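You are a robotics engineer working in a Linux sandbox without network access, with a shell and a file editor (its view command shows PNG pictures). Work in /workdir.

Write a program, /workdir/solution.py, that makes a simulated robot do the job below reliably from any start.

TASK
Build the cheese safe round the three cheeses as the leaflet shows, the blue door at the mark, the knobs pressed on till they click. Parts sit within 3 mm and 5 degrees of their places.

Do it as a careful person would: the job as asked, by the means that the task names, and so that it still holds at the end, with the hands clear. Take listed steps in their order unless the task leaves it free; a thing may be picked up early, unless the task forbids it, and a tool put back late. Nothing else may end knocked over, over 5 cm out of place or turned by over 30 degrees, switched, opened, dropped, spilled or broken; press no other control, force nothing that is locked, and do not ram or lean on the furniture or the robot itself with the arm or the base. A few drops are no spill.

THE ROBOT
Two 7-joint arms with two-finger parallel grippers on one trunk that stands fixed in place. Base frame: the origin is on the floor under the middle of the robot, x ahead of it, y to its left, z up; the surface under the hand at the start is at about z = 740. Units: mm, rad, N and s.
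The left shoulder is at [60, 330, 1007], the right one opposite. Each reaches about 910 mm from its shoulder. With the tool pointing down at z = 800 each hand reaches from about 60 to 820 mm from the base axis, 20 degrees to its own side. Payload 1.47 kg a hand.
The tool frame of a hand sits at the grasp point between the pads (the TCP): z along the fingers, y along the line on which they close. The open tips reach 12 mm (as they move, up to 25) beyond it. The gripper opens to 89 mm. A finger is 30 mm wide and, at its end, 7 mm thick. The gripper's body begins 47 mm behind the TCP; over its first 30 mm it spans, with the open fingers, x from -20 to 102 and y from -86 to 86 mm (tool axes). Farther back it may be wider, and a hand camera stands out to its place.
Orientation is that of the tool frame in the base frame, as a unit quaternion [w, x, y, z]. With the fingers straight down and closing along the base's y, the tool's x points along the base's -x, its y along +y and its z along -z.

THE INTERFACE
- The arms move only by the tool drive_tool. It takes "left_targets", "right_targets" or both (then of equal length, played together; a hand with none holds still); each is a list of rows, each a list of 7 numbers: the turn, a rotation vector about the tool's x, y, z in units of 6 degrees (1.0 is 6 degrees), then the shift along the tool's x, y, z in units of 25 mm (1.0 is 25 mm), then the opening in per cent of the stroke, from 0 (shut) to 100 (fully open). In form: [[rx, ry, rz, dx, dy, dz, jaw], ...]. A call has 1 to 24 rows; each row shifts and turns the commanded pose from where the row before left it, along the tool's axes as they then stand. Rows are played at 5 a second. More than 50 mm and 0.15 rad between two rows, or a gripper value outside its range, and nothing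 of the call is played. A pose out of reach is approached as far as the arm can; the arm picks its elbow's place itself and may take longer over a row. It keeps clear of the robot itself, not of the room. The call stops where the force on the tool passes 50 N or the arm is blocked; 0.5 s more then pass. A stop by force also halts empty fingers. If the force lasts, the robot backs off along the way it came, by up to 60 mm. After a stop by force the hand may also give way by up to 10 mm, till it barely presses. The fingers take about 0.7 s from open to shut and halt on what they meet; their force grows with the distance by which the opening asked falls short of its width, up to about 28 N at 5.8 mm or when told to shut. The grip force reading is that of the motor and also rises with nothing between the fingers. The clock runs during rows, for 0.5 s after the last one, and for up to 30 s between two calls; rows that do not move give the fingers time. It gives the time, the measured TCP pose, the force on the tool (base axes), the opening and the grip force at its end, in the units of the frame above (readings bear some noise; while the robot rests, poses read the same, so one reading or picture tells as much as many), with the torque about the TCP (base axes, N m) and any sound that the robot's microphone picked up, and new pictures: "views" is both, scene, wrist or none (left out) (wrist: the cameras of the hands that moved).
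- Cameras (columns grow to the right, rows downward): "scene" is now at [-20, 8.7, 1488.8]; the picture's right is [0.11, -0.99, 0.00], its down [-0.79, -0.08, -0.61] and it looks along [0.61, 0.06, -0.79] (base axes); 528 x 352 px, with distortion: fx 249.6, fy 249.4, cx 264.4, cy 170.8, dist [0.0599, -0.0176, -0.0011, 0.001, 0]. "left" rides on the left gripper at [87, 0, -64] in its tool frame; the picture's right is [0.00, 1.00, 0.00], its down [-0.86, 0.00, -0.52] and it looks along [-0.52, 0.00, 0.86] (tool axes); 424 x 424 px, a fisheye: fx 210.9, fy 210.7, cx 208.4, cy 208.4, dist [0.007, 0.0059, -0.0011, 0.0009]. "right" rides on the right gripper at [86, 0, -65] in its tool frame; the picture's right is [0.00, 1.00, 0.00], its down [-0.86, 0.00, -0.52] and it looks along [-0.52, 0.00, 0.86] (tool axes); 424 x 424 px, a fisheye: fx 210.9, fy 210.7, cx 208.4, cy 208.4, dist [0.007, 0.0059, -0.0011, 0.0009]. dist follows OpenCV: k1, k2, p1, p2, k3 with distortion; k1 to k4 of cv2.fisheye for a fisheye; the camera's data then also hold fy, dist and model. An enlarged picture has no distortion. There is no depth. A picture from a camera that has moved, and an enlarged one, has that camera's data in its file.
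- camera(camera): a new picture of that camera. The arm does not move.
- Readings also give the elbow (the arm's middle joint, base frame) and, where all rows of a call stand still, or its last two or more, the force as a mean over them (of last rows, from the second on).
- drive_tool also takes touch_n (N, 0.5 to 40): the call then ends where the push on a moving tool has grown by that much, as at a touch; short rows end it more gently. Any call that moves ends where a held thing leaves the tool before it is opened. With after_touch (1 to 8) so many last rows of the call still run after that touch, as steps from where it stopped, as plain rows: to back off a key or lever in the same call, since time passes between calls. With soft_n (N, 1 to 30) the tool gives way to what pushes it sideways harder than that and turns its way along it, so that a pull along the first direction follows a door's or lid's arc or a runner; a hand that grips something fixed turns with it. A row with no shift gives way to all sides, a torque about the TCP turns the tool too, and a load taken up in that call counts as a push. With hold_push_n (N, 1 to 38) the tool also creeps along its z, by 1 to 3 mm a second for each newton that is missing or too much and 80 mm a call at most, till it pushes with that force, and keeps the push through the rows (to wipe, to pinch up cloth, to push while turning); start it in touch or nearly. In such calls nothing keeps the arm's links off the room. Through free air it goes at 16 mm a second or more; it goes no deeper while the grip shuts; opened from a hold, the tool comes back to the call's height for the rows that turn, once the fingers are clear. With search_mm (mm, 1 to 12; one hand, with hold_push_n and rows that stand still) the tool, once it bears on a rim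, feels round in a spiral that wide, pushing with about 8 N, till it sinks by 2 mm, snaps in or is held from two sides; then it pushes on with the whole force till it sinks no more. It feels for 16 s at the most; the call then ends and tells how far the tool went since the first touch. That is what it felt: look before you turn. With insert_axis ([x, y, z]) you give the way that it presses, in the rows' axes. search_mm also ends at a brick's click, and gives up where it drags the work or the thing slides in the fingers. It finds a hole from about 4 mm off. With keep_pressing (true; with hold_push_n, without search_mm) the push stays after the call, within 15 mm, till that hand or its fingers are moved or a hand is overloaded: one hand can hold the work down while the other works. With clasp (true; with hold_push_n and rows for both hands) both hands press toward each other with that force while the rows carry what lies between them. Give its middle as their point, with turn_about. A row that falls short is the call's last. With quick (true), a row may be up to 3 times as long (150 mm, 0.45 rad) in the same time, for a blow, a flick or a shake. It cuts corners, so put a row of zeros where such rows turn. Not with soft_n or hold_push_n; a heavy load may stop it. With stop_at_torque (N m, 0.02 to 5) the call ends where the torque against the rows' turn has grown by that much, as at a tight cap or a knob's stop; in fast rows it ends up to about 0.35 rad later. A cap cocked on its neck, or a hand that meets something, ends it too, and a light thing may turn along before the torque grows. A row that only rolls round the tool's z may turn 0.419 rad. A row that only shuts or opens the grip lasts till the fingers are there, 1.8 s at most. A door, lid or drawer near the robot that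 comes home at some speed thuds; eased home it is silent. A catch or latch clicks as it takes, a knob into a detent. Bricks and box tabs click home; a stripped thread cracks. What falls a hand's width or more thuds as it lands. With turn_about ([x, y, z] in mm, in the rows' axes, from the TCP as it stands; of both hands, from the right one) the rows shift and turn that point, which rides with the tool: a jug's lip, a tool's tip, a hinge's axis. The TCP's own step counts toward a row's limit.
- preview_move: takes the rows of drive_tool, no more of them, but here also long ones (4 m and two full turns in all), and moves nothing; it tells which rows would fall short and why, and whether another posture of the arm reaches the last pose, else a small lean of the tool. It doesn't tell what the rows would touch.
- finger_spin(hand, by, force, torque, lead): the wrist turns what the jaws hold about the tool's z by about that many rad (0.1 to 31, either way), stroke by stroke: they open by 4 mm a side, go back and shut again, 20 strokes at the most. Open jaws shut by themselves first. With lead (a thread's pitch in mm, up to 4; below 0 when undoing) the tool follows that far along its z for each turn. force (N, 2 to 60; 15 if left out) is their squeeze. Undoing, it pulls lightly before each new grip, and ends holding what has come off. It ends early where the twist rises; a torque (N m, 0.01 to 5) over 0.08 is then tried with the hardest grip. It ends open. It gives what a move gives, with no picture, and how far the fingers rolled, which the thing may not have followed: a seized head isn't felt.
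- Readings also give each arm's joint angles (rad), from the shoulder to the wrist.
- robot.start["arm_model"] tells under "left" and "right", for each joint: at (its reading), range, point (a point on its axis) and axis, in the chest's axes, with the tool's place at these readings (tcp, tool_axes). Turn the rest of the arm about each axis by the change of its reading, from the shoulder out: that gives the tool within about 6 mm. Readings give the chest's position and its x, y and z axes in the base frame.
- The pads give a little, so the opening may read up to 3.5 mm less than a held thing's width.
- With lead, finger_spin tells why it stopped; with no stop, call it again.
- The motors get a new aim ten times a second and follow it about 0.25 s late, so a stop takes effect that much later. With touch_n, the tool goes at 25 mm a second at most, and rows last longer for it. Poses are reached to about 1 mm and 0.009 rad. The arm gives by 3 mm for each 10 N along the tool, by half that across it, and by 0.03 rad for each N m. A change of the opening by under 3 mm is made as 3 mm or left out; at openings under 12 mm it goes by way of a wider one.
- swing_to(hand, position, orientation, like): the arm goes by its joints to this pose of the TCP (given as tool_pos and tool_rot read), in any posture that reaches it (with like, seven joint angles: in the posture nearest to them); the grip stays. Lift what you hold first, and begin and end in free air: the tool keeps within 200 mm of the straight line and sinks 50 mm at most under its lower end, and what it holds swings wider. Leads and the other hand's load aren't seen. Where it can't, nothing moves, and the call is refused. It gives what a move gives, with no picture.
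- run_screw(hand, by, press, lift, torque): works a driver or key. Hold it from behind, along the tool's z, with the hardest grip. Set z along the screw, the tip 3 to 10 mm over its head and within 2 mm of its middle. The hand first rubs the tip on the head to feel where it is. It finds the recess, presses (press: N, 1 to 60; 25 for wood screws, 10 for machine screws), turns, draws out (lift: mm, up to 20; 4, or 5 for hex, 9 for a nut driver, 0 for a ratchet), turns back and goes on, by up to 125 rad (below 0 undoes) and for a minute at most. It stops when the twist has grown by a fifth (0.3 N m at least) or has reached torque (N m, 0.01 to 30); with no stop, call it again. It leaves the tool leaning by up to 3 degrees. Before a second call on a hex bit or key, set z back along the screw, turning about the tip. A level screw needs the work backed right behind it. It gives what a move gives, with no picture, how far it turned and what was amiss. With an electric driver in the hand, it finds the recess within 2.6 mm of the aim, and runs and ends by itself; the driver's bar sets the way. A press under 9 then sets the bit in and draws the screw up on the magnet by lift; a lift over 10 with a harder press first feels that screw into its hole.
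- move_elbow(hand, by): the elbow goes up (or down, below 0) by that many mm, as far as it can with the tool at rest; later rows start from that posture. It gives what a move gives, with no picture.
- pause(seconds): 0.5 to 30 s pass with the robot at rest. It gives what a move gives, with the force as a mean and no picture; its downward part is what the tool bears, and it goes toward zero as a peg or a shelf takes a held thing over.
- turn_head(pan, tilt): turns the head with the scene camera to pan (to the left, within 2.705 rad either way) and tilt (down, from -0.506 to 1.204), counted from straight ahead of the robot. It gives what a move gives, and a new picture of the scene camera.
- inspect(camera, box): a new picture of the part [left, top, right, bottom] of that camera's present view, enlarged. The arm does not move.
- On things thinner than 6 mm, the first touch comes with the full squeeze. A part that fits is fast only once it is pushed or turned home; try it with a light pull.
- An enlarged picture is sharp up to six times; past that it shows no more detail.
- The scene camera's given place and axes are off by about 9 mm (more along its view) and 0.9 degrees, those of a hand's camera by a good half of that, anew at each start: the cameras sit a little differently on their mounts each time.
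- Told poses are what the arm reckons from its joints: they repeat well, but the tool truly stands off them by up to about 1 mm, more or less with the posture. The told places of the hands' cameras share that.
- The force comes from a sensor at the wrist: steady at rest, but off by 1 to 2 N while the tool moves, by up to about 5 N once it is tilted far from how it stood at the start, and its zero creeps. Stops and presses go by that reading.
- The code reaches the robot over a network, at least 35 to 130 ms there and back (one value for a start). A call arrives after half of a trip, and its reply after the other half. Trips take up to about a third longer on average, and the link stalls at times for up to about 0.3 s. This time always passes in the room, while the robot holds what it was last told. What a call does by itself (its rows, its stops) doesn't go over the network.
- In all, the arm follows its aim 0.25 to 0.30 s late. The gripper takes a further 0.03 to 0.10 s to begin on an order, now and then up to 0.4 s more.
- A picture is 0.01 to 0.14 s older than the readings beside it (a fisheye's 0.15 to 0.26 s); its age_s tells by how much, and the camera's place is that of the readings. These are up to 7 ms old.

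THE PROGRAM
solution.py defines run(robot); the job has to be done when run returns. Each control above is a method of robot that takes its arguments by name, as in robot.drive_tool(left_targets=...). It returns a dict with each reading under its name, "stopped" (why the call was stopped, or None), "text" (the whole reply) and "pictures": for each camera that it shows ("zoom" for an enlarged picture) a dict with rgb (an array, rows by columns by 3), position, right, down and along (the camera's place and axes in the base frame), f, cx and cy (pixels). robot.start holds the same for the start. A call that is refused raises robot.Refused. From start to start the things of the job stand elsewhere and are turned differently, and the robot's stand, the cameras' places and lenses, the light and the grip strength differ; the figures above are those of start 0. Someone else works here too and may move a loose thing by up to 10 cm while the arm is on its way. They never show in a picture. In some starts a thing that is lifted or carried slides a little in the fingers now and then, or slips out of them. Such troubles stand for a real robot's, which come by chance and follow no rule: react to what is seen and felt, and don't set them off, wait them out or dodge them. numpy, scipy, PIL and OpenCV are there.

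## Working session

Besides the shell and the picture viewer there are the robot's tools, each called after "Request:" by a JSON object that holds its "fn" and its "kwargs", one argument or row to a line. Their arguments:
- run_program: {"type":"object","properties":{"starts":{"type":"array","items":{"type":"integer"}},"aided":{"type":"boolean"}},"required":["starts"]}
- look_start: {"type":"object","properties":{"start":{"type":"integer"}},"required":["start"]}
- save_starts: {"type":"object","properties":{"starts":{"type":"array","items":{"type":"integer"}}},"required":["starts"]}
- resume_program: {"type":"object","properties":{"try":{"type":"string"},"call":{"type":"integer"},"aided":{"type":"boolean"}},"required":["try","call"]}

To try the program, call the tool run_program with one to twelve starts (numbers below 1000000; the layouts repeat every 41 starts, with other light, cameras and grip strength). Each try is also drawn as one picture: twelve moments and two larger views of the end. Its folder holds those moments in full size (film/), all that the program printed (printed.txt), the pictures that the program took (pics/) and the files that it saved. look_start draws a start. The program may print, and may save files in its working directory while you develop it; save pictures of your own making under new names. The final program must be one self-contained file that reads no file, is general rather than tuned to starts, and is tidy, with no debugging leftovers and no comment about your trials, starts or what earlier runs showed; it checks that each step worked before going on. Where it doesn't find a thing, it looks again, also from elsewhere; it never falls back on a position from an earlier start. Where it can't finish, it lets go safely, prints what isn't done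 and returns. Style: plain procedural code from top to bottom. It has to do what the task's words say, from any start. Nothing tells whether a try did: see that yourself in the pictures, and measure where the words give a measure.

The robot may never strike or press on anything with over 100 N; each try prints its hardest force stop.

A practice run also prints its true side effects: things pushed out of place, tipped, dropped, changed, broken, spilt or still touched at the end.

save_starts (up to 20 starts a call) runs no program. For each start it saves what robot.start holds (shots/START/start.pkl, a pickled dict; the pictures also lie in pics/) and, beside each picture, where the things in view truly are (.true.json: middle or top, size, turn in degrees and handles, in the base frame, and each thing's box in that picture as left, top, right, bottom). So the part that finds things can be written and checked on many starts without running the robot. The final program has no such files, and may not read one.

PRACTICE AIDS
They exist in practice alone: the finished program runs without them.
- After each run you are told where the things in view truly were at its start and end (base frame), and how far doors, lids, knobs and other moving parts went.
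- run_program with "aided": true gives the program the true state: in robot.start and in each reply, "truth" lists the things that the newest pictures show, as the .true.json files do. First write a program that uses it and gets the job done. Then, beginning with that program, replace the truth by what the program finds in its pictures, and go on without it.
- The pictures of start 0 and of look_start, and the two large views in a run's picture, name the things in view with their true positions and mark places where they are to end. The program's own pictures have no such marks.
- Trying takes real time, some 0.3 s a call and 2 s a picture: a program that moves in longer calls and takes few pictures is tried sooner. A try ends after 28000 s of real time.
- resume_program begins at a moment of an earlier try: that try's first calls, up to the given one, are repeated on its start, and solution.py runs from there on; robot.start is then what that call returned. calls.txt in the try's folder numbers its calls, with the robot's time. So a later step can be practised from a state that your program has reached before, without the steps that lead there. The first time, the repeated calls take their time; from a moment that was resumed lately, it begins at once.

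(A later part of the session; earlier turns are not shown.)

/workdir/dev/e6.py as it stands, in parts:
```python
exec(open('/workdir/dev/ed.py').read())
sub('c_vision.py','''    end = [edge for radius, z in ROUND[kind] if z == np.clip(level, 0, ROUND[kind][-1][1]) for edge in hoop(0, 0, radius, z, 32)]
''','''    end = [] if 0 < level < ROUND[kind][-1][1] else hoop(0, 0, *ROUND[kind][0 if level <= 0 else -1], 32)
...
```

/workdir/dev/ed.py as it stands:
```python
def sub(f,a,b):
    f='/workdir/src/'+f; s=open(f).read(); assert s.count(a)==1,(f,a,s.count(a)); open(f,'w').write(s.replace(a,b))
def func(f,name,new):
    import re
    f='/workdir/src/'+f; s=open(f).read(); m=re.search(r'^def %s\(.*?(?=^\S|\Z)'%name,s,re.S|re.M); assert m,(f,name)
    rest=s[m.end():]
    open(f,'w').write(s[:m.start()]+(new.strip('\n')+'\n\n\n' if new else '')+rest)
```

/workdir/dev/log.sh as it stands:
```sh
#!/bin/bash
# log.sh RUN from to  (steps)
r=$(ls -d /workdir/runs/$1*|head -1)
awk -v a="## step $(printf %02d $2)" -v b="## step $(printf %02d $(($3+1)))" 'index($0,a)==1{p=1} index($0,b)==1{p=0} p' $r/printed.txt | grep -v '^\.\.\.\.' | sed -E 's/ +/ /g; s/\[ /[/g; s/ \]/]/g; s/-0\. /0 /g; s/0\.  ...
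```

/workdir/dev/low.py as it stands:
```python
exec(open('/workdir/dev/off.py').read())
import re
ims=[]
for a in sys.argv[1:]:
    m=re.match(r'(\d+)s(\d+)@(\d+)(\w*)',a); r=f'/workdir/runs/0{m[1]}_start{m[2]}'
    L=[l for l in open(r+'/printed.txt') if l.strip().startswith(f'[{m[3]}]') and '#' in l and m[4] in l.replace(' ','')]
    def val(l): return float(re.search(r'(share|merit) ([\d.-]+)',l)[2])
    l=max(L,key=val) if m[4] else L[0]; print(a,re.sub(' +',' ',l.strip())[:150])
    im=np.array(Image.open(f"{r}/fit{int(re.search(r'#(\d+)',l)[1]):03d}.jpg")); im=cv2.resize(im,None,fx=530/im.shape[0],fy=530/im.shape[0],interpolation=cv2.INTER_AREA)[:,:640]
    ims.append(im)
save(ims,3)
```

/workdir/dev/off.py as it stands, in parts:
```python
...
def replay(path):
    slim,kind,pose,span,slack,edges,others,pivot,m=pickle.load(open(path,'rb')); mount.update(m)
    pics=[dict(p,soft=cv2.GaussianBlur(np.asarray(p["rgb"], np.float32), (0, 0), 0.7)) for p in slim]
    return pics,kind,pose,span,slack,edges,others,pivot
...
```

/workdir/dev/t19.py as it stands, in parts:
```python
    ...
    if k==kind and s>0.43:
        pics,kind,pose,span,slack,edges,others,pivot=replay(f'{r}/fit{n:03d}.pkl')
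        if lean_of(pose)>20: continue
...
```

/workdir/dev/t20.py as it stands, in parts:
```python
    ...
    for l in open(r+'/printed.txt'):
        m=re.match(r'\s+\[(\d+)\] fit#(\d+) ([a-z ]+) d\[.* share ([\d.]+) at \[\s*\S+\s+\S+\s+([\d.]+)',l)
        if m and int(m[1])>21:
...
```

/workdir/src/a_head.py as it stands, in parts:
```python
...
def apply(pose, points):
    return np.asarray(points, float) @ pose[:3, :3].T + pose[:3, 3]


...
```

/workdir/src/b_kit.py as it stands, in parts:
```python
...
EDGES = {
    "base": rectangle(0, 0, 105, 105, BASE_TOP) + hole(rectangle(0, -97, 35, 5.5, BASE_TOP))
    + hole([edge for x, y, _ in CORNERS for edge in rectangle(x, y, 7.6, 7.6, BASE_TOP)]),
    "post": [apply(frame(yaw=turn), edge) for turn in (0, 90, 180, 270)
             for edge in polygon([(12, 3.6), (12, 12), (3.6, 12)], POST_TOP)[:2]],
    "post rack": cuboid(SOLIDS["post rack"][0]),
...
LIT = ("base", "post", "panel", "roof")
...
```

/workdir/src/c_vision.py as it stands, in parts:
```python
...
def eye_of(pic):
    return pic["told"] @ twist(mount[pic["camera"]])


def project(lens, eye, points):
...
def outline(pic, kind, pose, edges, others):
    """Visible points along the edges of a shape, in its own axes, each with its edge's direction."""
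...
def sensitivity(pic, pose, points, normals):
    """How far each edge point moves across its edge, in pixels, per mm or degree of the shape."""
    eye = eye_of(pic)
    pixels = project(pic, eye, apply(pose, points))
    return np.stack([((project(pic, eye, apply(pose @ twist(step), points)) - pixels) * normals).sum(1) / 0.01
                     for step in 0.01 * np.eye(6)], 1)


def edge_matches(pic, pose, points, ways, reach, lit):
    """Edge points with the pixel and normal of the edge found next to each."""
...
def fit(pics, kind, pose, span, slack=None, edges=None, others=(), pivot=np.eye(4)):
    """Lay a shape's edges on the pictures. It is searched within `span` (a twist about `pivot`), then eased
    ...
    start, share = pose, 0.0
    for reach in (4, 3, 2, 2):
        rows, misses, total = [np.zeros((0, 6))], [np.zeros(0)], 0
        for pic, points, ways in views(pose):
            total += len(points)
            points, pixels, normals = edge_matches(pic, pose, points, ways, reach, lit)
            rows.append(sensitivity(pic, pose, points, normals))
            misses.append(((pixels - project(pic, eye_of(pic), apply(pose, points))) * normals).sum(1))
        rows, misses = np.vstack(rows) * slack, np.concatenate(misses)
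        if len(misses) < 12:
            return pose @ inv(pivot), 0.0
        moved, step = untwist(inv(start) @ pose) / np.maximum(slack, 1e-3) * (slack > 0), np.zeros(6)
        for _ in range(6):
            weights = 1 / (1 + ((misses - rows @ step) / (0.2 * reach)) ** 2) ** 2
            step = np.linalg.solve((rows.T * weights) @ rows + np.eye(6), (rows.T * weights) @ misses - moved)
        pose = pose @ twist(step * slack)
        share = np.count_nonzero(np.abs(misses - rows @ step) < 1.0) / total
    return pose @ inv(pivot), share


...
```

View /workdir/dev/m.png

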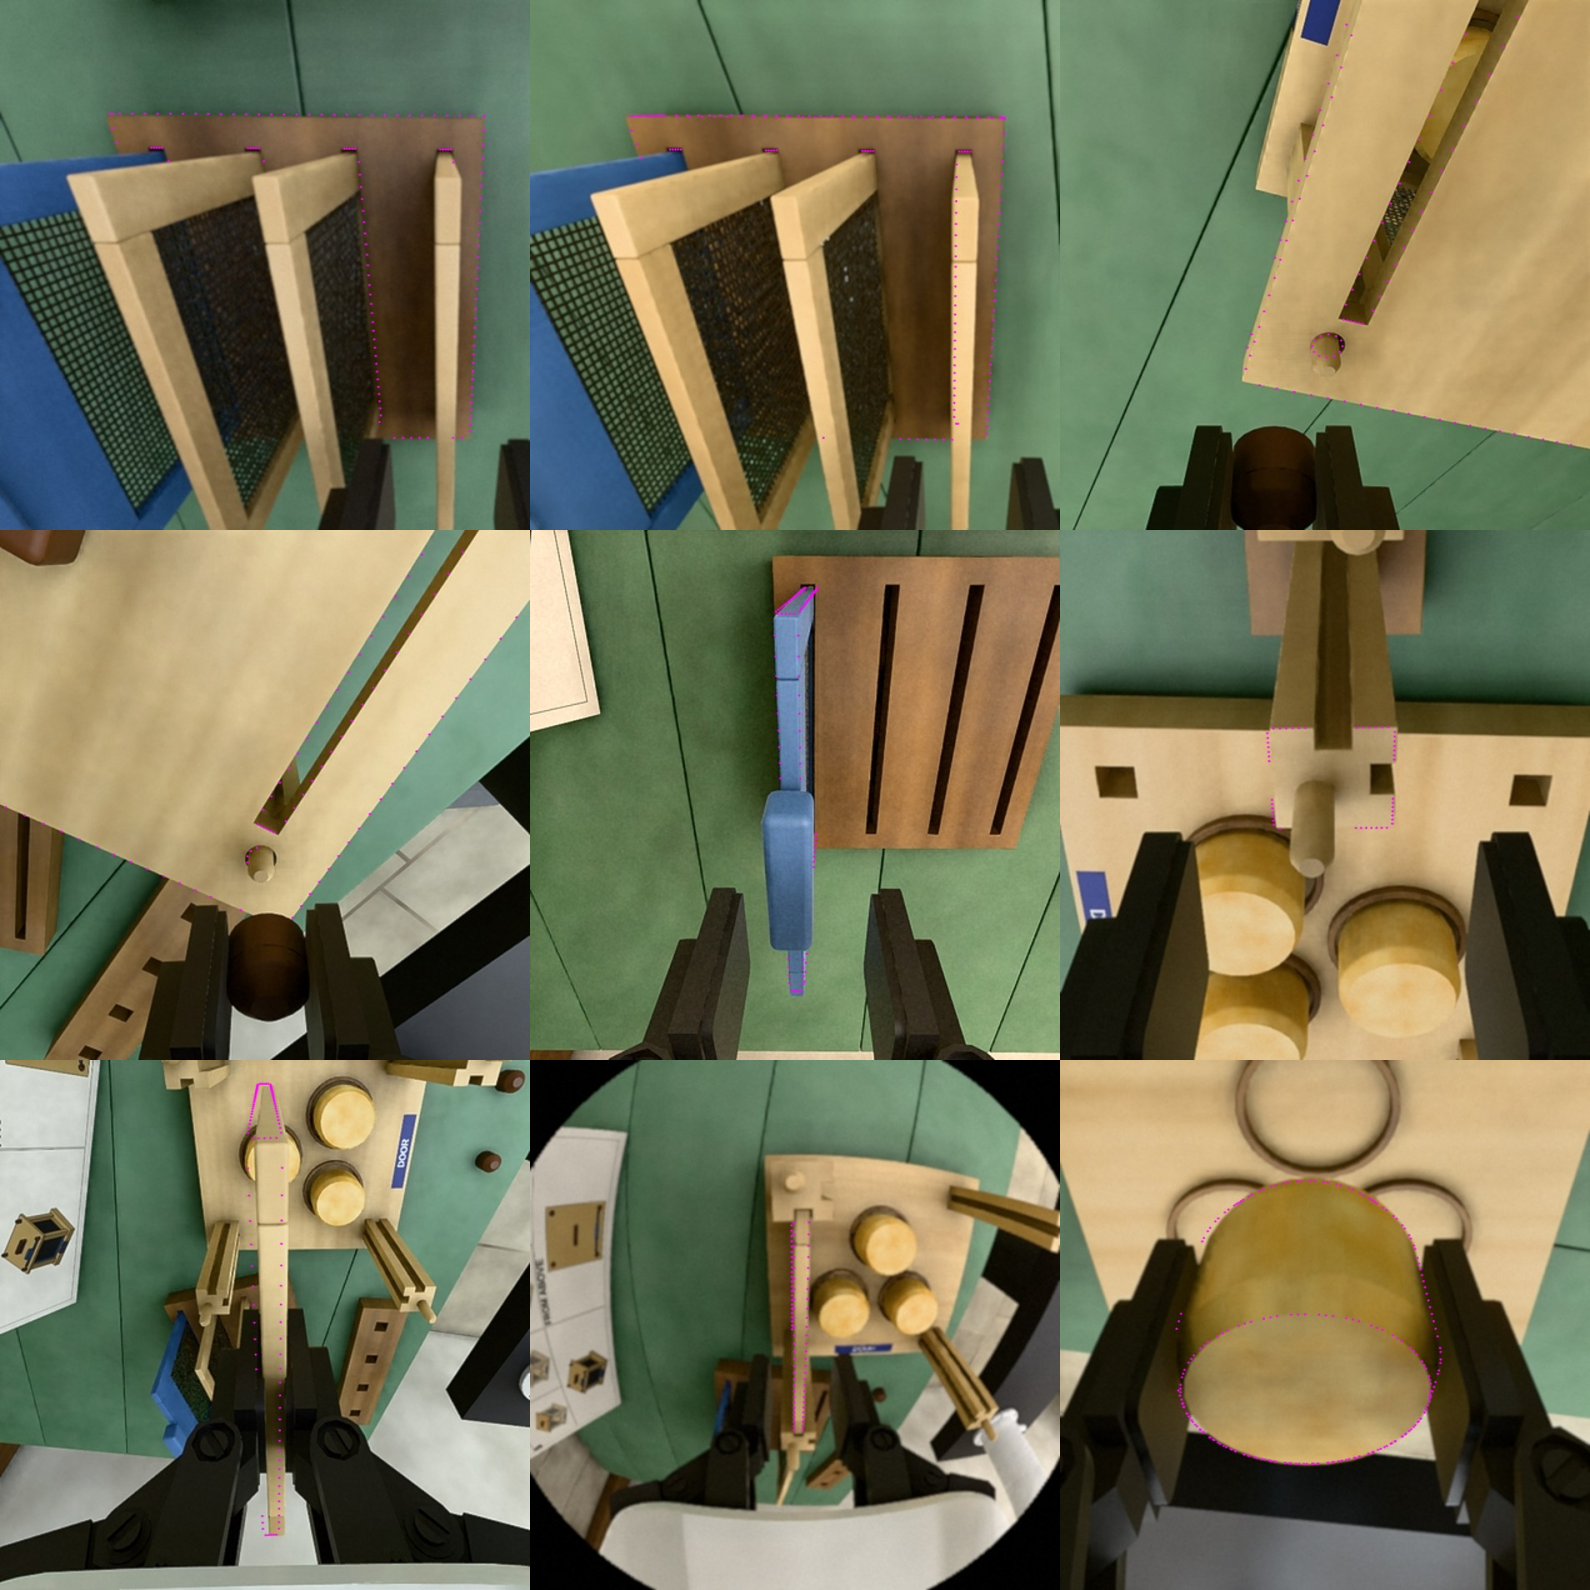

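```bash
cd /workdir && cp -r src dev/src_039 && cat > dev/e7.py <<'E'
exec(open('/workdir/dev/ed.py').read())
sub('c_vision.py','''        rows, misses = np.vstack(rows) * slack, np.concatenate(misses)
''','''        allowed = np.clip(0.5 * np.linalg.norm(np.vstack(rows)[:, :3], axis=1), 1.0, 2.0)
        rows, misses = np.vstack(rows) * slack, np.concatenate(misses)
''')
sub('c_vision.py','np.abs(misses - rows @ step) < 1.0) / total','np.abs(misses - rows @ step) < allowed) / total')
E
python dev/e7.py; cat > dev/t21.py <<'E'
exec(open('/workdir/dev/off.py').read())
import re
from collections import defaultdict
S=defaultdict(list)
for r in sorted(glob.glob('/workdir/runs/033_*')+glob.glob('/workdir/runs/039_*')):
    last={}
    for l in open(r+'/printed.txt'):
        m=re.match(r'\s+\[(\d+)\] fit#(\d+) ([a-z ]+) d\[.* share ([\d.]+) at \[\s*\S+\s+\S+\s+([\d.]+)',l)
        if m and int(m[1])>21:
            k=m[3]+('' if m[3] not in('post','panel','door','roof') else ' hi' if float(m[5])>767 else ' lo')
            last[(k,m[1])]=max(last.get((k,m[1]),(0,0)),(float(m[4]),int(m[2])))
    for (k,c),(v,n) in last.items():
        if v<0.8:
            try: a=replay(f'{r}/fit{n:03d}.pkl')
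            except FileNotFoundError: continue
            S[k].append((round(fit(*a)[1],2),v,r[-11:],c))
for k in sorted(S):
    v=sorted(S[k]); print(k,len(v),[f'{x[1]}>{x[0]} {x[2][1:3]}s{x[2][-2:]}@{x[3]}' for x in v[:(14 if k not in ('cheese','knob') else 60)]])
E
python dev/t21.py
```

```text
base 24 ['0.39>0.39 39s60@281', '0.57>0.57 39s42@329', '0.65>0.67 33s13@277', '0.69>0.69 33s16@247', '0.69>0.69 33s16@276', '0.7>0.7 33s19@254', '0.7>0.7 39s60@266', '0.65>0.71 33s19@204', '0.67>0.74 39s44@241', '0.7>0.74 33s14@268', '0.74>0.74 39s60@353', '0.74>0.75 39s60@216', '0.75>0.75 33s15@291', '0.76>0.76 33s14@360']
cheese 36 ['0.07>0.08 33s18@97', '0.1>0.13 39s51@84', '0.28>0.31 39s46@226', '0.27>0.32 39s43@163', '0.25>0.33 39s43@112', '0.28>0.34 39s46@240', '0.29>0.34 39s46@170', '0.29>0.35 39s46@184', '0.3>0.36 39s46@198', '0.3>0.36 39s46@254', '0.27>0.37 39s46@212', '0.29>0.37 39s46@268', '0.3>0.39 39s46@282', '0.31>0.44 39s43@198', '0.39>0.45 39s43@278', '0.38>0.47 39s43@226', '0.37>0.48 39s43@231', '0.41>0.48 39s43@297', '0.42>0.52 39s43@302', '0.41>0.55 39s43@283', '0.39>0.56 39s43@264', '0.42>0.57 39s43@316', '0.46>0.59 39s51@69', '0.41>0.6 39s43@212', '0.42>0.6 39s43@250', '0.39>0.61 39s43@193', '0.41>0.62 39s43@245', '0.52>0.64 39s51@182', '0.44>0.68 39s51@140', '0.54>0.7 39s51@98', '0.55>0.7 39s51@154', '0.55>0.71 39s51@168', '0.54>0.73 39s51@112', '0.54>0.73 39s51@126', '0.76>0.91 33s13@24', '0.76>0.97 39s60@121']
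door hi 1 ['0.72>0.72 33s16@501']
door lo 8 ['0.67>0.67 33s13@506', '0.61>0.69 39s57@569', '0.7>0.7 33s14@490', '0.69>0.72 39s44@536', '0.73>0.73 33s16@463', '0.73>0.73 33s19@513', '0.74>0.74 33s17@487', '0.69>0.8 39s42@530']
knob 24 ['0.0>0.0 33s15@589', '0.0>0.0 33s15@60', '0.0>0.0 33s18@443', '0.09>0.12 33s15@518', '0.14>0.25 33s15@552', '0.15>0.25 33s18@505', '0.63>0.86 33s12@52', '0.69>0.92 33s12@24', '0.69>0.92 33s18@469', '0.57>0.95 33s15@24', '0.78>0.95 33s15@432', '0.71>0.96 33s12@66', '0.74>0.97 33s15@476', '0.76>0.98 33s17@54', '0.78>0.98 33s15@493', '0.65>1.0 33s15@65', '0.69>1.0 33s16@397', '0.71>1.0 33s16@417', '0.72>1.0 33s15@453', '0.73>1.0 33s12@437', '0.73>1.0 33s15@81', '0.77>1.0 33s12@462', '0.78>1.0 33s12@395', '0.78>1.0 33s15@39']
panel hi 2 ['0.59>0.59 33s17@299', '0.65>0.65 33s17@331']
panel lo 8 ['0.41>0.44 39s60@435', '0.42>0.44 39s60@419', '0.45>0.47 39s60@403', '0.47>0.48 39s60@451', '0.47>0.48 39s60@467', '0.61>0.67 39s60@316', '0.76>0.82 33s18@312', '0.71>0.83 39s60@254']
panel rack 12 ['0.59>0.6 39s60@252', '0.61>0.61 33s16@233', '0.61>0.61 39s44@250', '0.69>0.69 39s60@433', '0.7>0.7 39s60@449', '0.7>0.7 39s60@465', '0.73>0.74 33s12@274', '0.74>0.74 39s60@401', '0.7>0.75 33s14@277', '0.73>0.75 39s42@250', '0.77>0.77 33s15@307', '0.79>0.79 33s19@240']
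post hi 3 ['0.77>0.86 33s13@210', '0.73>0.92 33s16@177', '0.79>0.94 33s19@164']
post lo 6 ['0.56>0.65 33s14@203', '0.65>0.67 33s13@216', '0.69>0.79 33s12@201', '0.73>0.82 39s42@230', '0.76>0.92 39s59@245', '0.78>0.94 33s17@203']
roof hi 19 ['0.6>0.6 33s14@500', '0.63>0.64 33s15@463', '0.65>0.65 33s13@516', '0.7>0.73 39s42@517', '0.73>0.73 39s44@549', '0.62>0.74 33s17@472', '0.72>0.75 39s44@521', '0.73>0.75 33s19@477', '0.73>0.75 39s44@500', '0.74>0.79 39s59@543', '0.74>0.81 33s13@471', '0.76>0.82 33s12@426', '0.77>0.83 33s14@455', '0.54>0.84 33s18@478']
```

```bash
cd /workdir && python dev/low.py 39s42@329base 33s13@277base 33s16@247base 33s14@500roof 33s15@463roof 33s13@516roof 33s13@506door 33s14@490door 33s16@501door
```

```text
39s42@329base [329] fit#137 base d[ 0.37 0.64 0.02 -0. -0. -0.06] share 0.57 at [550.07 89.25 740.02] -172.6
33s13@277base [277] fit#110 base d[ 0.25 -0.47 0.03 -0.01 -0. -0.05] share 0.65 at [489.67 -0.61 740.03] -94.2
33s16@247base [247] fit#110 base d[ 0.81 0.06 0.1 -0. 0.01 0.11] share 0.69 at [499.71 94.71 740.1 ] 96.5
33s14@500roof [500] fit#171 roof d[-0.37 0.1 0.15 -0.01 0. 0.01] share 0.60 at [488.86 -9.58 900.15] -86.8
33s15@463roof [463] fit#175 roof d[0.23 0.25 0.01 0.01 0. 0.13] share 0.63 at [529.59 48.96 900.01] -78.0
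33s13@516roof [516] fit#174 roof d[-0.48 1.37 0.04 -0. -0. -0.37] share 0.65 at [488.9 0.18 900.04] -94.1
33s13@506door [506] fit#171 door d[ 0.3 1.99 0. 0. 0. -0.04] share 0.67 at [730.76 281.71 746. ] -104.1
33s14@490door [490] fit#169 door d[-0.23 1.73 0. 0. 0. -0.01] share 0.70 at [762.33 275.06 746. ] -77.5
33s16@501door [501] fit#177 door d[0.18 0.61 0. 0. 0. 0.21] share 0.72 at [579.18 103.2 770. ] -83.5
```

View /workdir/dev/m.png

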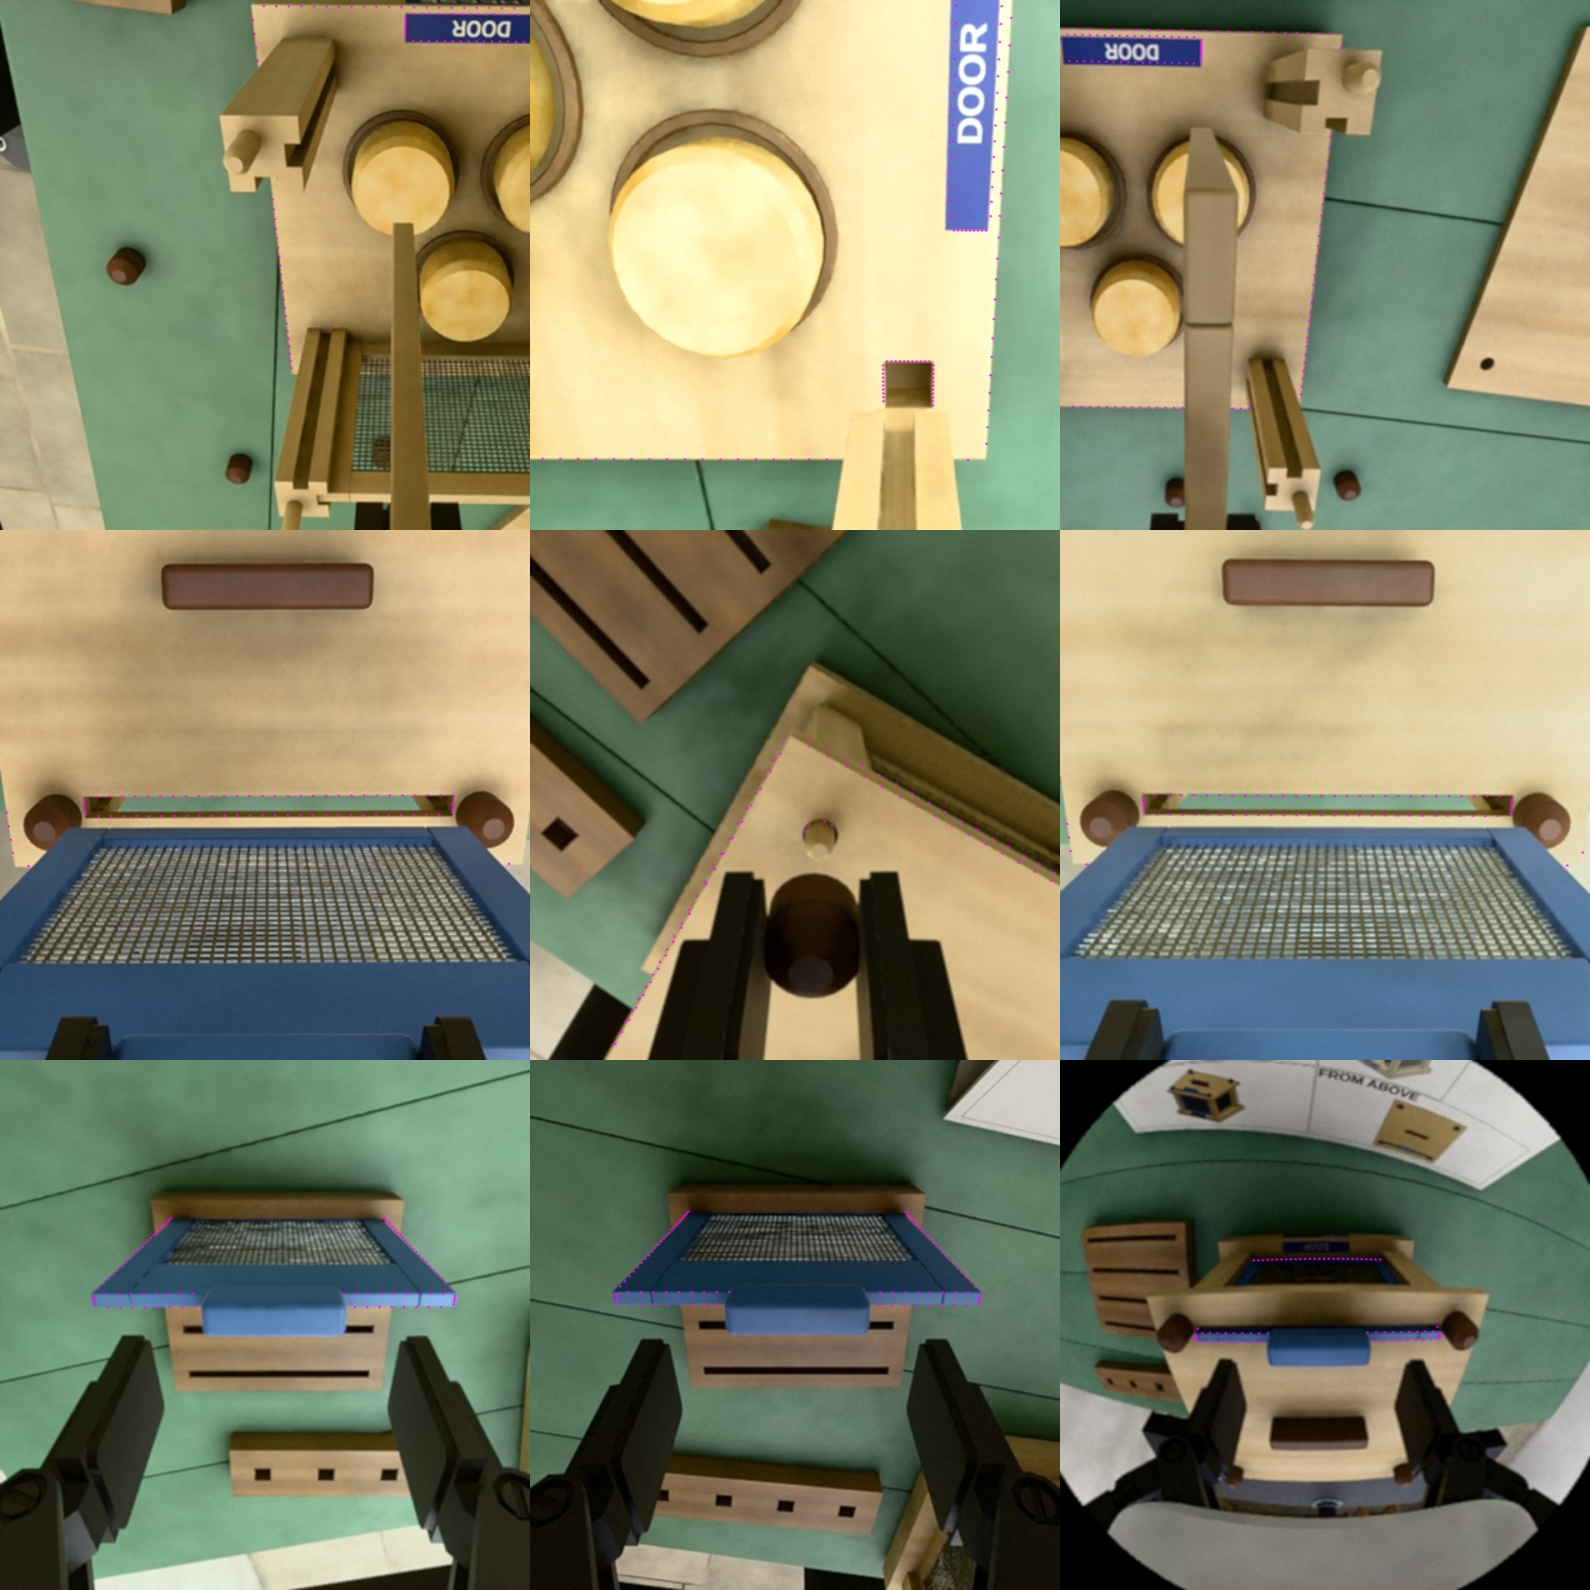

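```bash
cd /workdir && cat > dev/t22.py <<'E'
exec(open('/workdir/dev/off.py').read())
import re
from collections import defaultdict
S=defaultdict(lambda:[0,[]]); kinds=sys.argv[1].split(',')
for r in sorted(glob.glob('/workdir/runs/033_*')+glob.glob('/workdir/runs/039_*')):
    if r.endswith('60'): continue
    last={}
    for l in open(r+'/printed.txt'):
        m=re.match(r'\s+\[(\d+)\] fit#(\d+) ([a-z ]+) d\[.* share ([\d.]+) at \[\s*\S+\s+\S+\s+([\d.]+)',l)
        if m and int(m[1])>21 and m[3] in kinds: last[(m[3],m[1])]=max(last.get((m[3],m[1]),(0,0)),(float(m[4]),int(m[2])))
    for (k,c),(v,n) in list(last.items())[::int(sys.argv[2])]:
        try: a=replay(f'{r}/fit{n:03d}.pkl')
        except FileNotFoundError: continue
        if a[5] is not None or a[0][0]['camera']=='scene' or v<0.5: continue
        Q,sh=fit(*a); pic=a[0][0]
        for i,e in enumerate(EDGES[k]):
            pts,ways=outline(pic,k,Q,[e],list(a[6]))
            if len(pts)<2: continue
            n0=len(pts); p2,pix,nor=edge_matches(pic,Q,pts,ways,8,k in LIT)
            S[k,i][0]+=n0
            if len(p2):
                J=sensitivity(pic,Q,p2,nor)[:,:3]; w=ways[0]; u=np.cross([0,0,1],w) if abs(w[2])<0.9 else np.array([1,0,0])
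                px=((pix-project(pic,eye_of(pic),apply(Q,p2)))*nor).sum(1)
                S[k,i][1]+=list(zip(px/(J@u+1e-9),np.abs(px)<np.clip(0.5*np.linalg.norm(J,axis=1),1,2)))
for (k,i),(n,v) in sorted(S.items()):
    v=np.array(v); e=np.array(EDGES[k][i])
    if len(v): print(k,i,e.round(1).tolist(),n,'found %.2f'%(v[:,1].sum()/n),'left-miss',np.percentile(v[:,0],[25,50,75]).round(2))
E
python dev/t22.py base,door,"panel rack" 2 | cut -c1-140 & python dev/t22.py roof 1 > /tmp/roof.txt; wait; head -16 /tmp/roof.txt | cut -c1-140; tail -12 /tmp/roof.txt | cut -c1-140
```

```text
base 0 [[-105.0, -105.0, 30.0], [105.0, -105.0, 30.0]] 2606 found 0.97 left-miss [-0.22 -0.06  0.  ]
base 1 [[105.0, -105.0, 30.0], [105.0, 105.0, 30.0]] 2528 found 1.00 left-miss [-0.06 -0.01  0.03]
base 2 [[105.0, 105.0, 30.0], [-105.0, 105.0, 30.0]] 2829 found 0.99 left-miss [-0.03  0.01  0.05]
base 3 [[-105.0, 105.0, 30.0], [-105.0, -105.0, 30.0]] 2813 found 1.00 left-miss [-0.04 -0.    0.04]
base 4 [[35.0, -102.5, 30.0], [-35.0, -102.5, 30.0]] 1536 found 0.85 left-miss [-0.58 -0.39 -0.22]
base 5 [[35.0, -91.5, 30.0], [35.0, -102.5, 30.0]] 664 found 1.00 left-miss [-0.18 -0.05  0.03]
base 6 [[-35.0, -91.5, 30.0], [35.0, -91.5, 30.0]] 1565 found 0.41 left-miss [0.85 1.06 1.24]
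base 7 [[-35.0, -102.5, 30.0], [-35.0, -91.5, 30.0]] 728 found 0.99 left-miss [-0.27 -0.11 -0.02]
base 8 [[-72.4, -87.6, 30.0], [-87.6, -87.6, 30.0]] 696 found 0.97 left-miss [-0.4  -0.17 -0.06]
base 9 [[-72.4, -72.4, 30.0], [-72.4, -87.6, 30.0]] 684 found 1.00 left-miss [-0.38 -0.3  -0.2 ]
base 10 [[-87.6, -72.4, 30.0], [-72.4, -72.4, 30.0]] 706 found 0.96 left-miss [-0.42 -0.27 -0.18]
base 11 [[-87.6, -87.6, 30.0], [-87.6, -72.4, 30.0]] 640 found 0.97 left-miss [-0.51 -0.22 -0.09]
base 12 [[87.6, -87.6, 30.0], [72.4, -87.6, 30.0]] 583 found 0.99 left-miss [-0.46 -0.2  -0.05]
base 13 [[87.6, -72.4, 30.0], [87.6, -87.6, 30.0]] 606 found 1.00 left-miss [-0.44 -0.22 -0.11]
base 14 [[72.4, -72.4, 30.0], [87.6, -72.4, 30.0]] 594 found 0.98 left-miss [-0.45 -0.29 -0.19]
base 15 [[72.4, -87.6, 30.0], [72.4, -72.4, 30.0]] 617 found 0.98 left-miss [-0.42 -0.3  -0.19]
base 16 [[87.6, 72.4, 30.0], [72.4, 72.4, 30.0]] 616 found 1.00 left-miss [-0.37 -0.25 -0.16]
base 17 [[87.6, 87.6, 30.0], [87.6, 72.4, 30.0]] 589 found 1.00 left-miss [-0.43 -0.19 -0.08]
base 18 [[72.4, 87.6, 30.0], [87.6, 87.6, 30.0]] 610 found 0.95 left-miss [-0.56 -0.37 -0.14]
base 19 [[72.4, 72.4, 30.0], [72.4, 87.6, 30.0]] 619 found 0.98 left-miss [-0.43 -0.3  -0.21]
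base 20 [[-72.4, 72.4, 30.0], [-87.6, 72.4, 30.0]] 669 found 1.00 left-miss [-0.31 -0.22 -0.14]
base 21 [[-72.4, 87.6, 30.0], [-72.4, 72.4, 30.0]] 707 found 1.00 left-miss [-0.3  -0.23 -0.15]
base 22 [[-87.6, 87.6, 30.0], [-72.4, 87.6, 30.0]] 682 found 0.98 left-miss [-0.41 -0.21 -0.08]
base 23 [[-87.6, 72.4, 30.0], [-87.6, 87.6, 30.0]] 694 found 0.96 left-miss [-0.43 -0.21 -0.09]
door 0 [[-72.4, -3.0, 146.0], [72.4, -3.0, 146.0]] 29 found 0.72 left-miss [-1.59  0.03  0.12]
door 1 [[72.4, -3.0, 146.0], [72.4, 3.0, 146.0]] 10 found 0.60 left-miss [-0.24 -0.13  0.59]
door 2 [[72.4, 3.0, 146.0], [-72.4, 3.0, 146.0]] 31 found 0.94 left-miss [0.01 0.04 0.13]
door 3 [[-72.4, 3.0, 146.0], [-72.4, -3.0, 146.0]] 10 found 0.00 left-miss [-3.22 -2.32 -1.41]
door 4 [[-72.4, -3.0, 0.0], [-72.4, -3.0, 146.0]] 12 found 0.50 left-miss [ 5.74 11.98 19.08]
door 5 [[72.4, -3.0, 0.0], [72.4, -3.0, 146.0]] 24 found 0.58 left-miss [-0.6   0.03  0.61]
door 6 [[72.4, 3.0, 0.0], [72.4, 3.0, 146.0]] 48 found 0.52 left-miss [-1.08 -0.32  0.16]
door 7 [[-72.4, 3.0, 0.0], [-72.4, 3.0, 146.0]] 24 found 0.79 left-miss [-0.4   0.05  0.68]
panel rack 1 [[86.0, -79.5, 0.0], [86.0, 79.5, 0.0]] 29 found 0.00 left-miss [0.98 1.03 1.08]
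panel rack 2 [[86.0, 79.5, 0.0], [-86.0, 79.5, 0.0]] 155 found 0.99 left-miss [-0.21 -0.13 -0.06]
panel rack 3 [[-86.0, 79.5, 0.0], [-86.0, -79.5, 0.0]] 58 found 1.00 left-miss [0.03 0.14 0.26]
panel rack 4 [[-86.0, -79.5, 28.0], [86.0, -79.5, 28.0]] 279 found 0.98 left-miss [-0.26 -0.16 -0.08]
panel rack 5 [[86.0, -79.5, 28.0], [86.0, 79.5, 28.0]] 190 found 0.84 left-miss [0.07 0.27 0.48]
panel rack 6 [[86.0, 79.5, 28.0], [-86.0, 79.5, 28.0]] 238 found 0.70 left-miss [-0.63 -0.43 -0.2 ]
panel rack 7 [[-86.0, 79.5, 28.0], [-86.0, -79.5, 28.0]] 189 found 0.96 left-miss [-0.01  0.05  0.2 ]
panel rack 8 [[-86.0, -79.5, 0.0], [-86.0, -79.5, 28.0]] 26 found 0.50 left-miss [-0.1   0.24  0.7 ]
panel rack 9 [[86.0, -79.5, 0.0], [86.0, -79.5, 28.0]] 21 found 0.62 left-miss [-0.79 -0.    0.05]
panel rack 10 [[86.0, 79.5, 0.0], [86.0, 79.5, 28.0]] 86 found 0.81 left-miss [-0.75 -0.41 -0.13]
panel rack 11 [[-86.0, 79.5, 0.0], [-86.0, 79.5, 28.0]] 91 found 0.96 left-miss [-0.11  0.01  0.12]
panel rack 12 [[-73.5, -66.5, 28.0], [73.5, -66.5, 28.0]] 228 found 1.00 left-miss [0.01 0.05 0.1 ]
panel rack 13 [[73.5, -66.5, 28.0], [73.5, -59.5, 28.0]] 45 found 0.96 left-miss [-0.49 -0.42 -0.23]
panel rack 14 [[73.5, -59.5, 28.0], [-73.5, -59.5, 28.0]] 203 found 1.00 left-miss [-0.12 -0.    0.07]
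panel rack 15 [[-73.5, -59.5, 28.0], [-73.5, -66.5, 28.0]] 45 found 0.87 left-miss [-0.52 -0.24 -0.13]
panel rack 16 [[-73.5, -24.5, 28.0], [73.5, -24.5, 28.0]] 157 found 1.00 left-miss [-0.05  0.01  0.05]
panel rack 17 [[73.5, -24.5, 28.0], [73.5, -17.5, 28.0]] 35 found 0.80 left-miss [-0.58 -0.54 -0.12]
panel rack 18 [[73.5, -17.5, 28.0], [-73.5, -17.5, 28.0]] 131 found 1.00 left-miss [-0.08 -0.01  0.02]
panel rack 19 [[-73.5, -17.5, 28.0], [-73.5, -24.5, 28.0]] 35 found 0.74 left-miss [-0.61 -0.42 -0.17]
panel rack 20 [[-73.5, 17.5, 28.0], [73.5, 17.5, 28.0]] 84 found 1.00 left-miss [-0.06 -0.01  0.05]
panel rack 21 [[73.5, 17.5, 28.0], [73.5, 24.5, 28.0]] 15 found 0.33 left-miss [-0.66 -0.65 -0.6 ]
panel rack 22 [[73.5, 24.5, 28.0], [-73.5, 24.5, 28.0]] 88 found 1.00 left-miss [-0.04  0.02  0.05]
panel rack 23 [[-73.5, 24.5, 28.0], [-73.5, 17.5, 28.0]] 20 found 0.50 left-miss [-0.72 -0.6  -0.5 ]
panel rack 24 [[-73.5, 59.5, 28.0], [73.5, 59.5, 28.0]] 49 found 0.94 left-miss [-0.05  0.02  0.1 ]
panel rack 25 [[73.5, 59.5, 28.0], [73.5, 66.5, 28.0]] 14 found 0.14 left-miss [-0.82 -0.71 -0.69]
panel rack 26 [[73.5, 66.5, 28.0], [-73.5, 66.5, 28.0]] 163 found 0.75 left-miss [0.04 0.16 0.43]
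panel rack 27 [[-73.5, 66.5, 28.0], [-73.5, 59.5, 28.0]] 15 found 0.07 left-miss [-0.78 -0.67 -0.64]
roof 0 [[-105.0, -105.0, 10.0], [105.0, -105.0, 10.0]] 1639 found 0.95 left-miss [-0.06 -0.01  0.03]
roof 1 [[105.0, -105.0, 10.0], [105.0, 105.0, 10.0]] 1433 found 0.98 left-miss [-0.11 -0.02  0.02]
roof 2 [[105.0, 105.0, 10.0], [-105.0, 105.0, 10.0]] 1447 found 0.98 left-miss [-0.03 -0.    0.02]
roof 3 [[-105.0, 105.0, 10.0], [-105.0, -105.0, 10.0]] 1388 found 0.98 left-miss [-0.06 -0.01  0.03]
roof 4 [[-105, -105, 0], [105, -105, 0]] 224 found 0.84 left-miss [-0.13 -0.02  0.07]
roof 5 [[105, -105, 0], [105, 105, 0]] 223 found 0.83 left-miss [-0.04  0.    0.1 ]
roof 6 [[105, 105, 0], [-105, 105, 0]] 306 found 0.82 left-miss [-0.06 -0.03  0.01]
roof 7 [[-105, 105, 0], [-105, -105, 0]] 248 found 0.76 left-miss [-0.05 -0.01  0.19]
roof 8 [[73.5, -84.0, 10.0], [-73.5, -84.0, 10.0]] 1329 found 0.92 left-miss [0.09 0.24 0.36]
roof 9 [[73.5, -76.0, 10.0], [73.5, -84.0, 10.0]] 284 found 1.00 left-miss [-0.01  0.08  0.16]
roof 10 [[-73.5, -76.0, 10.0], [73.5, -76.0, 10.0]] 1319 found 0.89 left-miss [0.2  0.34 0.41]
roof 11 [[-73.5, -84.0, 10.0], [-73.5, -76.0, 10.0]] 276 found 1.00 left-miss [0.01 0.14 0.25]
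roof 0 [[-105.0, -105.0, 10.0], [105.0, -105.0, 10.0]] 1639 found 0.95 left-miss [-0.06 -0.01  0.03]
roof 1 [[105.0, -105.0, 10.0], [105.0, 105.0, 10.0]] 1433 found 0.98 left-miss [-0.11 -0.02  0.02]
roof 2 [[105.0, 105.0, 10.0], [-105.0, 105.0, 10.0]] 1447 found 0.98 left-miss [-0.03 -0.    0.02]
roof 3 [[-105.0, 105.0, 10.0], [-105.0, -105.0, 10.0]] 1388 found 0.98 left-miss [-0.06 -0.01  0.03]
roof 4 [[-105, -105, 0], [105, -105, 0]] 224 found 0.84 left-miss [-0.13 -0.02  0.07]
roof 5 [[105, -105, 0], [105, 105, 0]] 223 found 0.83 left-miss [-0.04  0.    0.1 ]
roof 6 [[105, 105, 0], [-105, 105, 0]] 306 found 0.82 left-miss [-0.06 -0.03  0.01]
roof 7 [[-105, 105, 0], [-105, -105, 0]] 248 found 0.76 left-miss [-0.05 -0.01  0.19]
roof 8 [[73.5, -84.0, 10.0], [-73.5, -84.0, 10.0]] 1329 found 0.92 left-miss [0.09 0.24 0.36]
roof 9 [[73.5, -76.0, 10.0], [73.5, -84.0, 10.0]] 284 found 1.00 left-miss [-0.01  0.08  0.16]
roof 10 [[-73.5, -76.0, 10.0], [73.5, -76.0, 10.0]] 1319 found 0.89 left-miss [0.2  0.34 0.41]
roof 11 [[-73.5, -84.0, 10.0], [-73.5, -76.0, 10.0]] 276 found 1.00 left-miss [0.01 0.14 0.25]
```

```bash
cd /workdir && dev/log.sh 039_start42 22 22 | cut -c1-190; dev/log.sh 039_start57 22 22 | head -20;  python dev/low.py 39s57@576 39s42@537 39s42@564 39s57@523 39s57@517 33s12@45
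```

```text
## step 22 install door
 [525] grasp cost 1.8 left door at [603.96 333.22 746.] tilt 0
 [528] fit#203 panel rack d[0.41 0.65 -0.21 0.02 -0.01 0.01] share 0.87 at [542.33 342.63 739.79] -99.0
 [528] fit#204 panel rack d[0.41 0.65 -0.21 0.02 -0.01 0.02] share 0.88 at [542.33 342.63 739.79] -99.0
 [530] fit#205 door d[-0.01 0.29 0 0 0 -1.26] share 0.40 at [604.83 332.69 746.] -100.3
 [530] fit#206 door d[-0.05 0.71 0 0 0 0.17] share 0.69 at [605.25 332.67 746.03] -98.9
 [530] fit#207 door d[-0.27 -0.76 0 0 0 -0.11] share 0.30 at [603.84 333.12 746.04] -99.1
 [533] set_jaw t=820.0 ['left', 0.0] -> pos [598.9 333.4 902.1] F [0.4 -0.6 0.4] w 13.6 g 27.6 
 [537] head#208 door slid [-0.72 -0.65 -4.33 -0.53 -0.34 0.08] merit 0.94 truth-belief [1.06 0.46 -4.63]
 [543] fit#209 roof d[0 -0.43 0 0 0 -0.08] share 0.95 at [550.75 90.59 900.] -172.4
 [543] fit#210 roof d[0 -0.44 0 0 0 -0.08] share 0.95 at [550.75 90.59 900.] -172.4
 [547] settle t=838.1 ['left'] -> pos [535.7 167.8 1066.1] F [0.1 -0.6 0.1] w 13.6 g 27.9 miss [-0.09 -0.3 0.1] rot [0.49 0.19 -0.22]
 [551] dip t=841.2 ['left', 4.5] -> False pos [535.2 167.5 1064.4] F [0.2 -0.4 -0.2] w 13.6 g 27.5 
 [553] settle t=843.0 ['left'] -> pos [535.3 170.1 1067.1] F [-0.1 -0.8 -0.1] w 13.6 g 27.6 miss [-0.03 -0.25 -0.56] rot [-0.22 -0.11 0.04]
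 [554] dip t=844.2 ['left', 4.5] -> True pos [535.9 170.1 1062.7] F [-0.4 -0.5 0.2] w 13.6 g 27.0 
 [559] settle t=848.4 ['left'] -> pos [530.7 168.9 1059.4] F [-1.5 -0.6 7.8] w 13.6 g 27.9 miss [0.17 0.34 -0.26] rot [-0.25 -1.18 0.04]
!! [561] t=850.4 TROUBLE ('the door hangs lower than it seemed',) in dip < g < thread < put_door < install < persist
 [564] head#211 door slid [1.39 -0.6 0.74 0.05 3.14 -0.19] merit 0.89 truth-belief [-0.58 -0.99 -2.14]
 [570] fit#212 roof d[0 -0.69 -0.08 0.01 0 -0.31] share 0.98 at [550.65 91.28 899.92] -172.7
 [570] fit#213 roof d[0 -0.7 -0.08 0.01 0 -0.31] share 0.98 at [550.65 91.28 899.92] -172.7
 [573] settle t=862.7 ['left'] -> pos [535.1 168.9 1066.5] F [0.3 -0.4 0.] w 13.6 g 27.6 miss [-0.18 0.14 0.3] rot [0.02 0.31 -0.21]
 [574] dip t=863.9 ['left', 4.5] -> True pos [535.1 168.9 1061.9] F [0.2 -0.5 0.] w 13.6 g 27.9 
 [576] settle t=865.5 ['left'] -> pos [532.9 169.9 1061.2] F [0.3 -0.9 -0.2] w 13.6 g 27.3 miss [-0.2 -0.29 0.07] rot [-0.09 -0.19 -0.21]
 [580] dip t=868.6 ['left', 4.5] -> False pos [533.1 169.4 1059.5] F [0.2 -0.5 0.] w 13.6 g 28.3 
 [586] settle t=873.6 ['left'] -> pos [532. 168.9 1060.8] F [0.2 -0.7 0.] w 13.6 g 27.7 miss [0.07 -0.1 0.61] rot [-0.07 -0.08 0.31]
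 [587] dip t=874.8 ['left', 4.5] -> True pos [532.3 168.3 1057.4] F [0.4 -0.5 0.1] w 13.6 g 28.0 
 mouth [-0.31 -0.13 130 0 0 0.1] half 73.11
 [593] settle t=879.9 ['left'] -> pos [534.3 168.4 1057.1] F [-0.4 -0.6 0.4] w 13.6 g 28.0 miss [0.05 0 -0.03] rot [0.11 0.06 -0.37]
 [594] dip t=881.1 ['left', 4.5] -> True pos [534.1 168. 1052.1] F [-0.1 -0.4 0.1] w 13.6 g 28.0 
 [595] settle t=881.9 ['left'] -> pos [533.3 169.5 1051.8] F [0.5 -0.4 -0.1] w 13.6 g 27.8 miss [0.09 -0.26 -0.23] rot [-0.18 0.04 0.22]
 [596] dip t=883.1 ['left', 4.5] -> True pos [533.4 169.5 1047.4] F [0.3 -0.6 0.1] w 13.6 g 27.7 
 [599] lower t=891.5 ['left', 12.0] -> 14.35 pos [539.9 169.3 937.] F [0.1 -0.6 0.6] w 13.6 g 27.9 
 [600] set_jaw t=892.5 ['left', 32.0] -> pos [540.1 170.3 936.8] F [0.3 -0.8 0.4] w 32.3 g 0.1 
 [603] fit#214 door d[-0.84 -1.39 0 0 0 0.16] share 0.86 at [539.15 169.02 770.] 7.4
 [604] set_jaw t=896.1 ['left', 0.0] -> pos [540.2 170.1 984.6] F [0.3 -0.5 0.3] w 0.0 g 20.8 
 [605] drive_tool t=898.5 stopped=stopped in row 8 (left hand): the force on the tool changed by as much as was asked; the commanded pose now lies on the row's line, as f
== 22: call 606 t=899.5 real 1656 q [0.22 0.14 0.1]
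base 550.1,91.3,-172.8 | post rack 362.7,289.6,-89.1 | panel rack 542.3,342.6,-99.0 | leaflet 717.0,111.0,-92.0 | cheese 3 554.0,60.0,7.2 | cheese 2 582.3,127.1,7.2 | che
== end 905.4 real 1663 fitted 16 troubles [(357, 'the roof slipped out of the fingers'), (396, 'the knob slipped out of the fingers'), (418, 'the robot refused: the rows 
## step 22 install door
 [564] grasp cost 1.6 left door at [595.17 337.86 746.] tilt 0
 [567] fit#214 panel rack d[-0.68 0.13 0.36 -0.03 0.01 -0.07] share 0.89 at [532.3 338.28 740.36] -89.8
 [567] fit#215 panel rack d[-0.19 0.13 0.3 -0.04 -0.02 0.07] share 0.88 at [532.29 337.8 740.3] -89.7
 [569] fit#216 door d[0.77 2.27 0 0 0 -1.6] share 0.58 at [597.56 337.69 746.] -91.4
 [569] fit#217 door d[-0.82 2.13 0 0 0 -1.76] share 0.36 at [597.42 339.28 746.1] -91.6
 [569] fit#218 door d[0.57 -2.89 0 0 0 0.03] share 0.61 at [592.41 337.88 746.14] -89.8
 [572] set_jaw t=880.3 ['left', 0.0] -> pos [597.1 336.7 901.2] F [-0.4 -0.6 0.5] w 13.6 g 27.9 
 [576] head#219 door slid [0.48 -0.61 -1.57 -0.59 0.1 -0.19] merit 0.61 truth-belief [0.04 -0.17 -1.48]
 [582] fit#220 roof d[-0.07 -0.44 0 0 0 0.13] share 1.00 at [499.9 95.16 900.] 96.8
 [582] fit#221 roof d[-0.07 -0.44 0 0 0 0.13] share 1.00 at [499.9 95.16 900.] 96.8
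 [591] settle t=902.4 ['left'] -> pos [579.1 109.2 1067.5] F [-0.2 -0.1 -0.3] w 13.6 g 28.0 miss [0.73 -0.7 0.53] rot [-0.11 0.1 0.]
 [592] dip t=903.6 ['left', 4.5] -> True pos [579.2 108.8 1063.4] F [-0.1 -0.3 0.] w 13.6 g 27.6 
 [595] settle t=906.1 ['left'] -> pos [578.6 109.6 1062.6] F [-0.2 -0.4 0.1] w 13.6 g 27.9 miss [0.38 -0.35 0.03] rot [-0.08 0.08 0.]
 [596] dip t=907.3 ['left', 4.5] -> True pos [578.5 109.3 1058.] F [-0.4 -0.3 -0.1] w 13.6 g 28.1 
 mouth [-0.83 0.76 130 0 0 -0.5] half 72.77
 [598] settle t=909.0 ['left'] -> pos [578.3 108.3 1058.4] F [-0.1 -0.1 -0.2] w 13.6 g 28.5 miss [-0.48 -0.28 -0.2] rot [0.29 -0.01 -0.15]
 [599] dip t=910.2 ['left', 4.5] -> True pos [578.3 108.2 1053.7] F [-0.4 -0.2 0.] w 13.6 g 27.3 
 [600] settle t=911.0 ['left'] -> pos [579.2 110 1053.] F [-0.5 -0.7 0.1] w 13.6 g 27.8 miss [0.18 0.23 -0.57] rot [-0.24 -0.07 0.02]
 [601] dip t=912.3 ['left', 4.5] -> True pos [579.4 110.4 1047.7] F [-0.4 -0.8 -0.4] w 13.6 g 27.7 
39s57@576 [576] head#219 door slid [ 0.48 -0.61 -1.57 -0.59 0.1 -0.19] merit 0.61 truth-belief [ 0.04 -0.17 -1.48]
39s42@537 [537] head#208 door slid [-0.72 -0.65 -4.33 -0.53 -0.34 0.08] merit 0.94 truth-belief [ 1.06 0.46 -4.63]
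39s42@564 [564] head#211 door slid [ 1.39 -0.6 0.74 0.05 3.14 -0.19] merit 0.89 truth-belief [-0.58 -0.99 -2.14]
39s57@523 [523] hand#207 knob 2 slid [-0.31 0.1 -0.18 0.38 0. -0.03] merit 0.51 truth-belief [ 2.72 -1.32 1.57]
39s57@517 [517] hand#206 knob 2 slid [0.19 0.41 0.05 0.24 0. 0.02] merit 0.56 truth-belief [ 1.78 -1.82 1.75]
33s12@45 [45] hand#35 knob 2 slid [-1.03 -1.14 0.46 0.01 0. -0.05] merit 0.41
```

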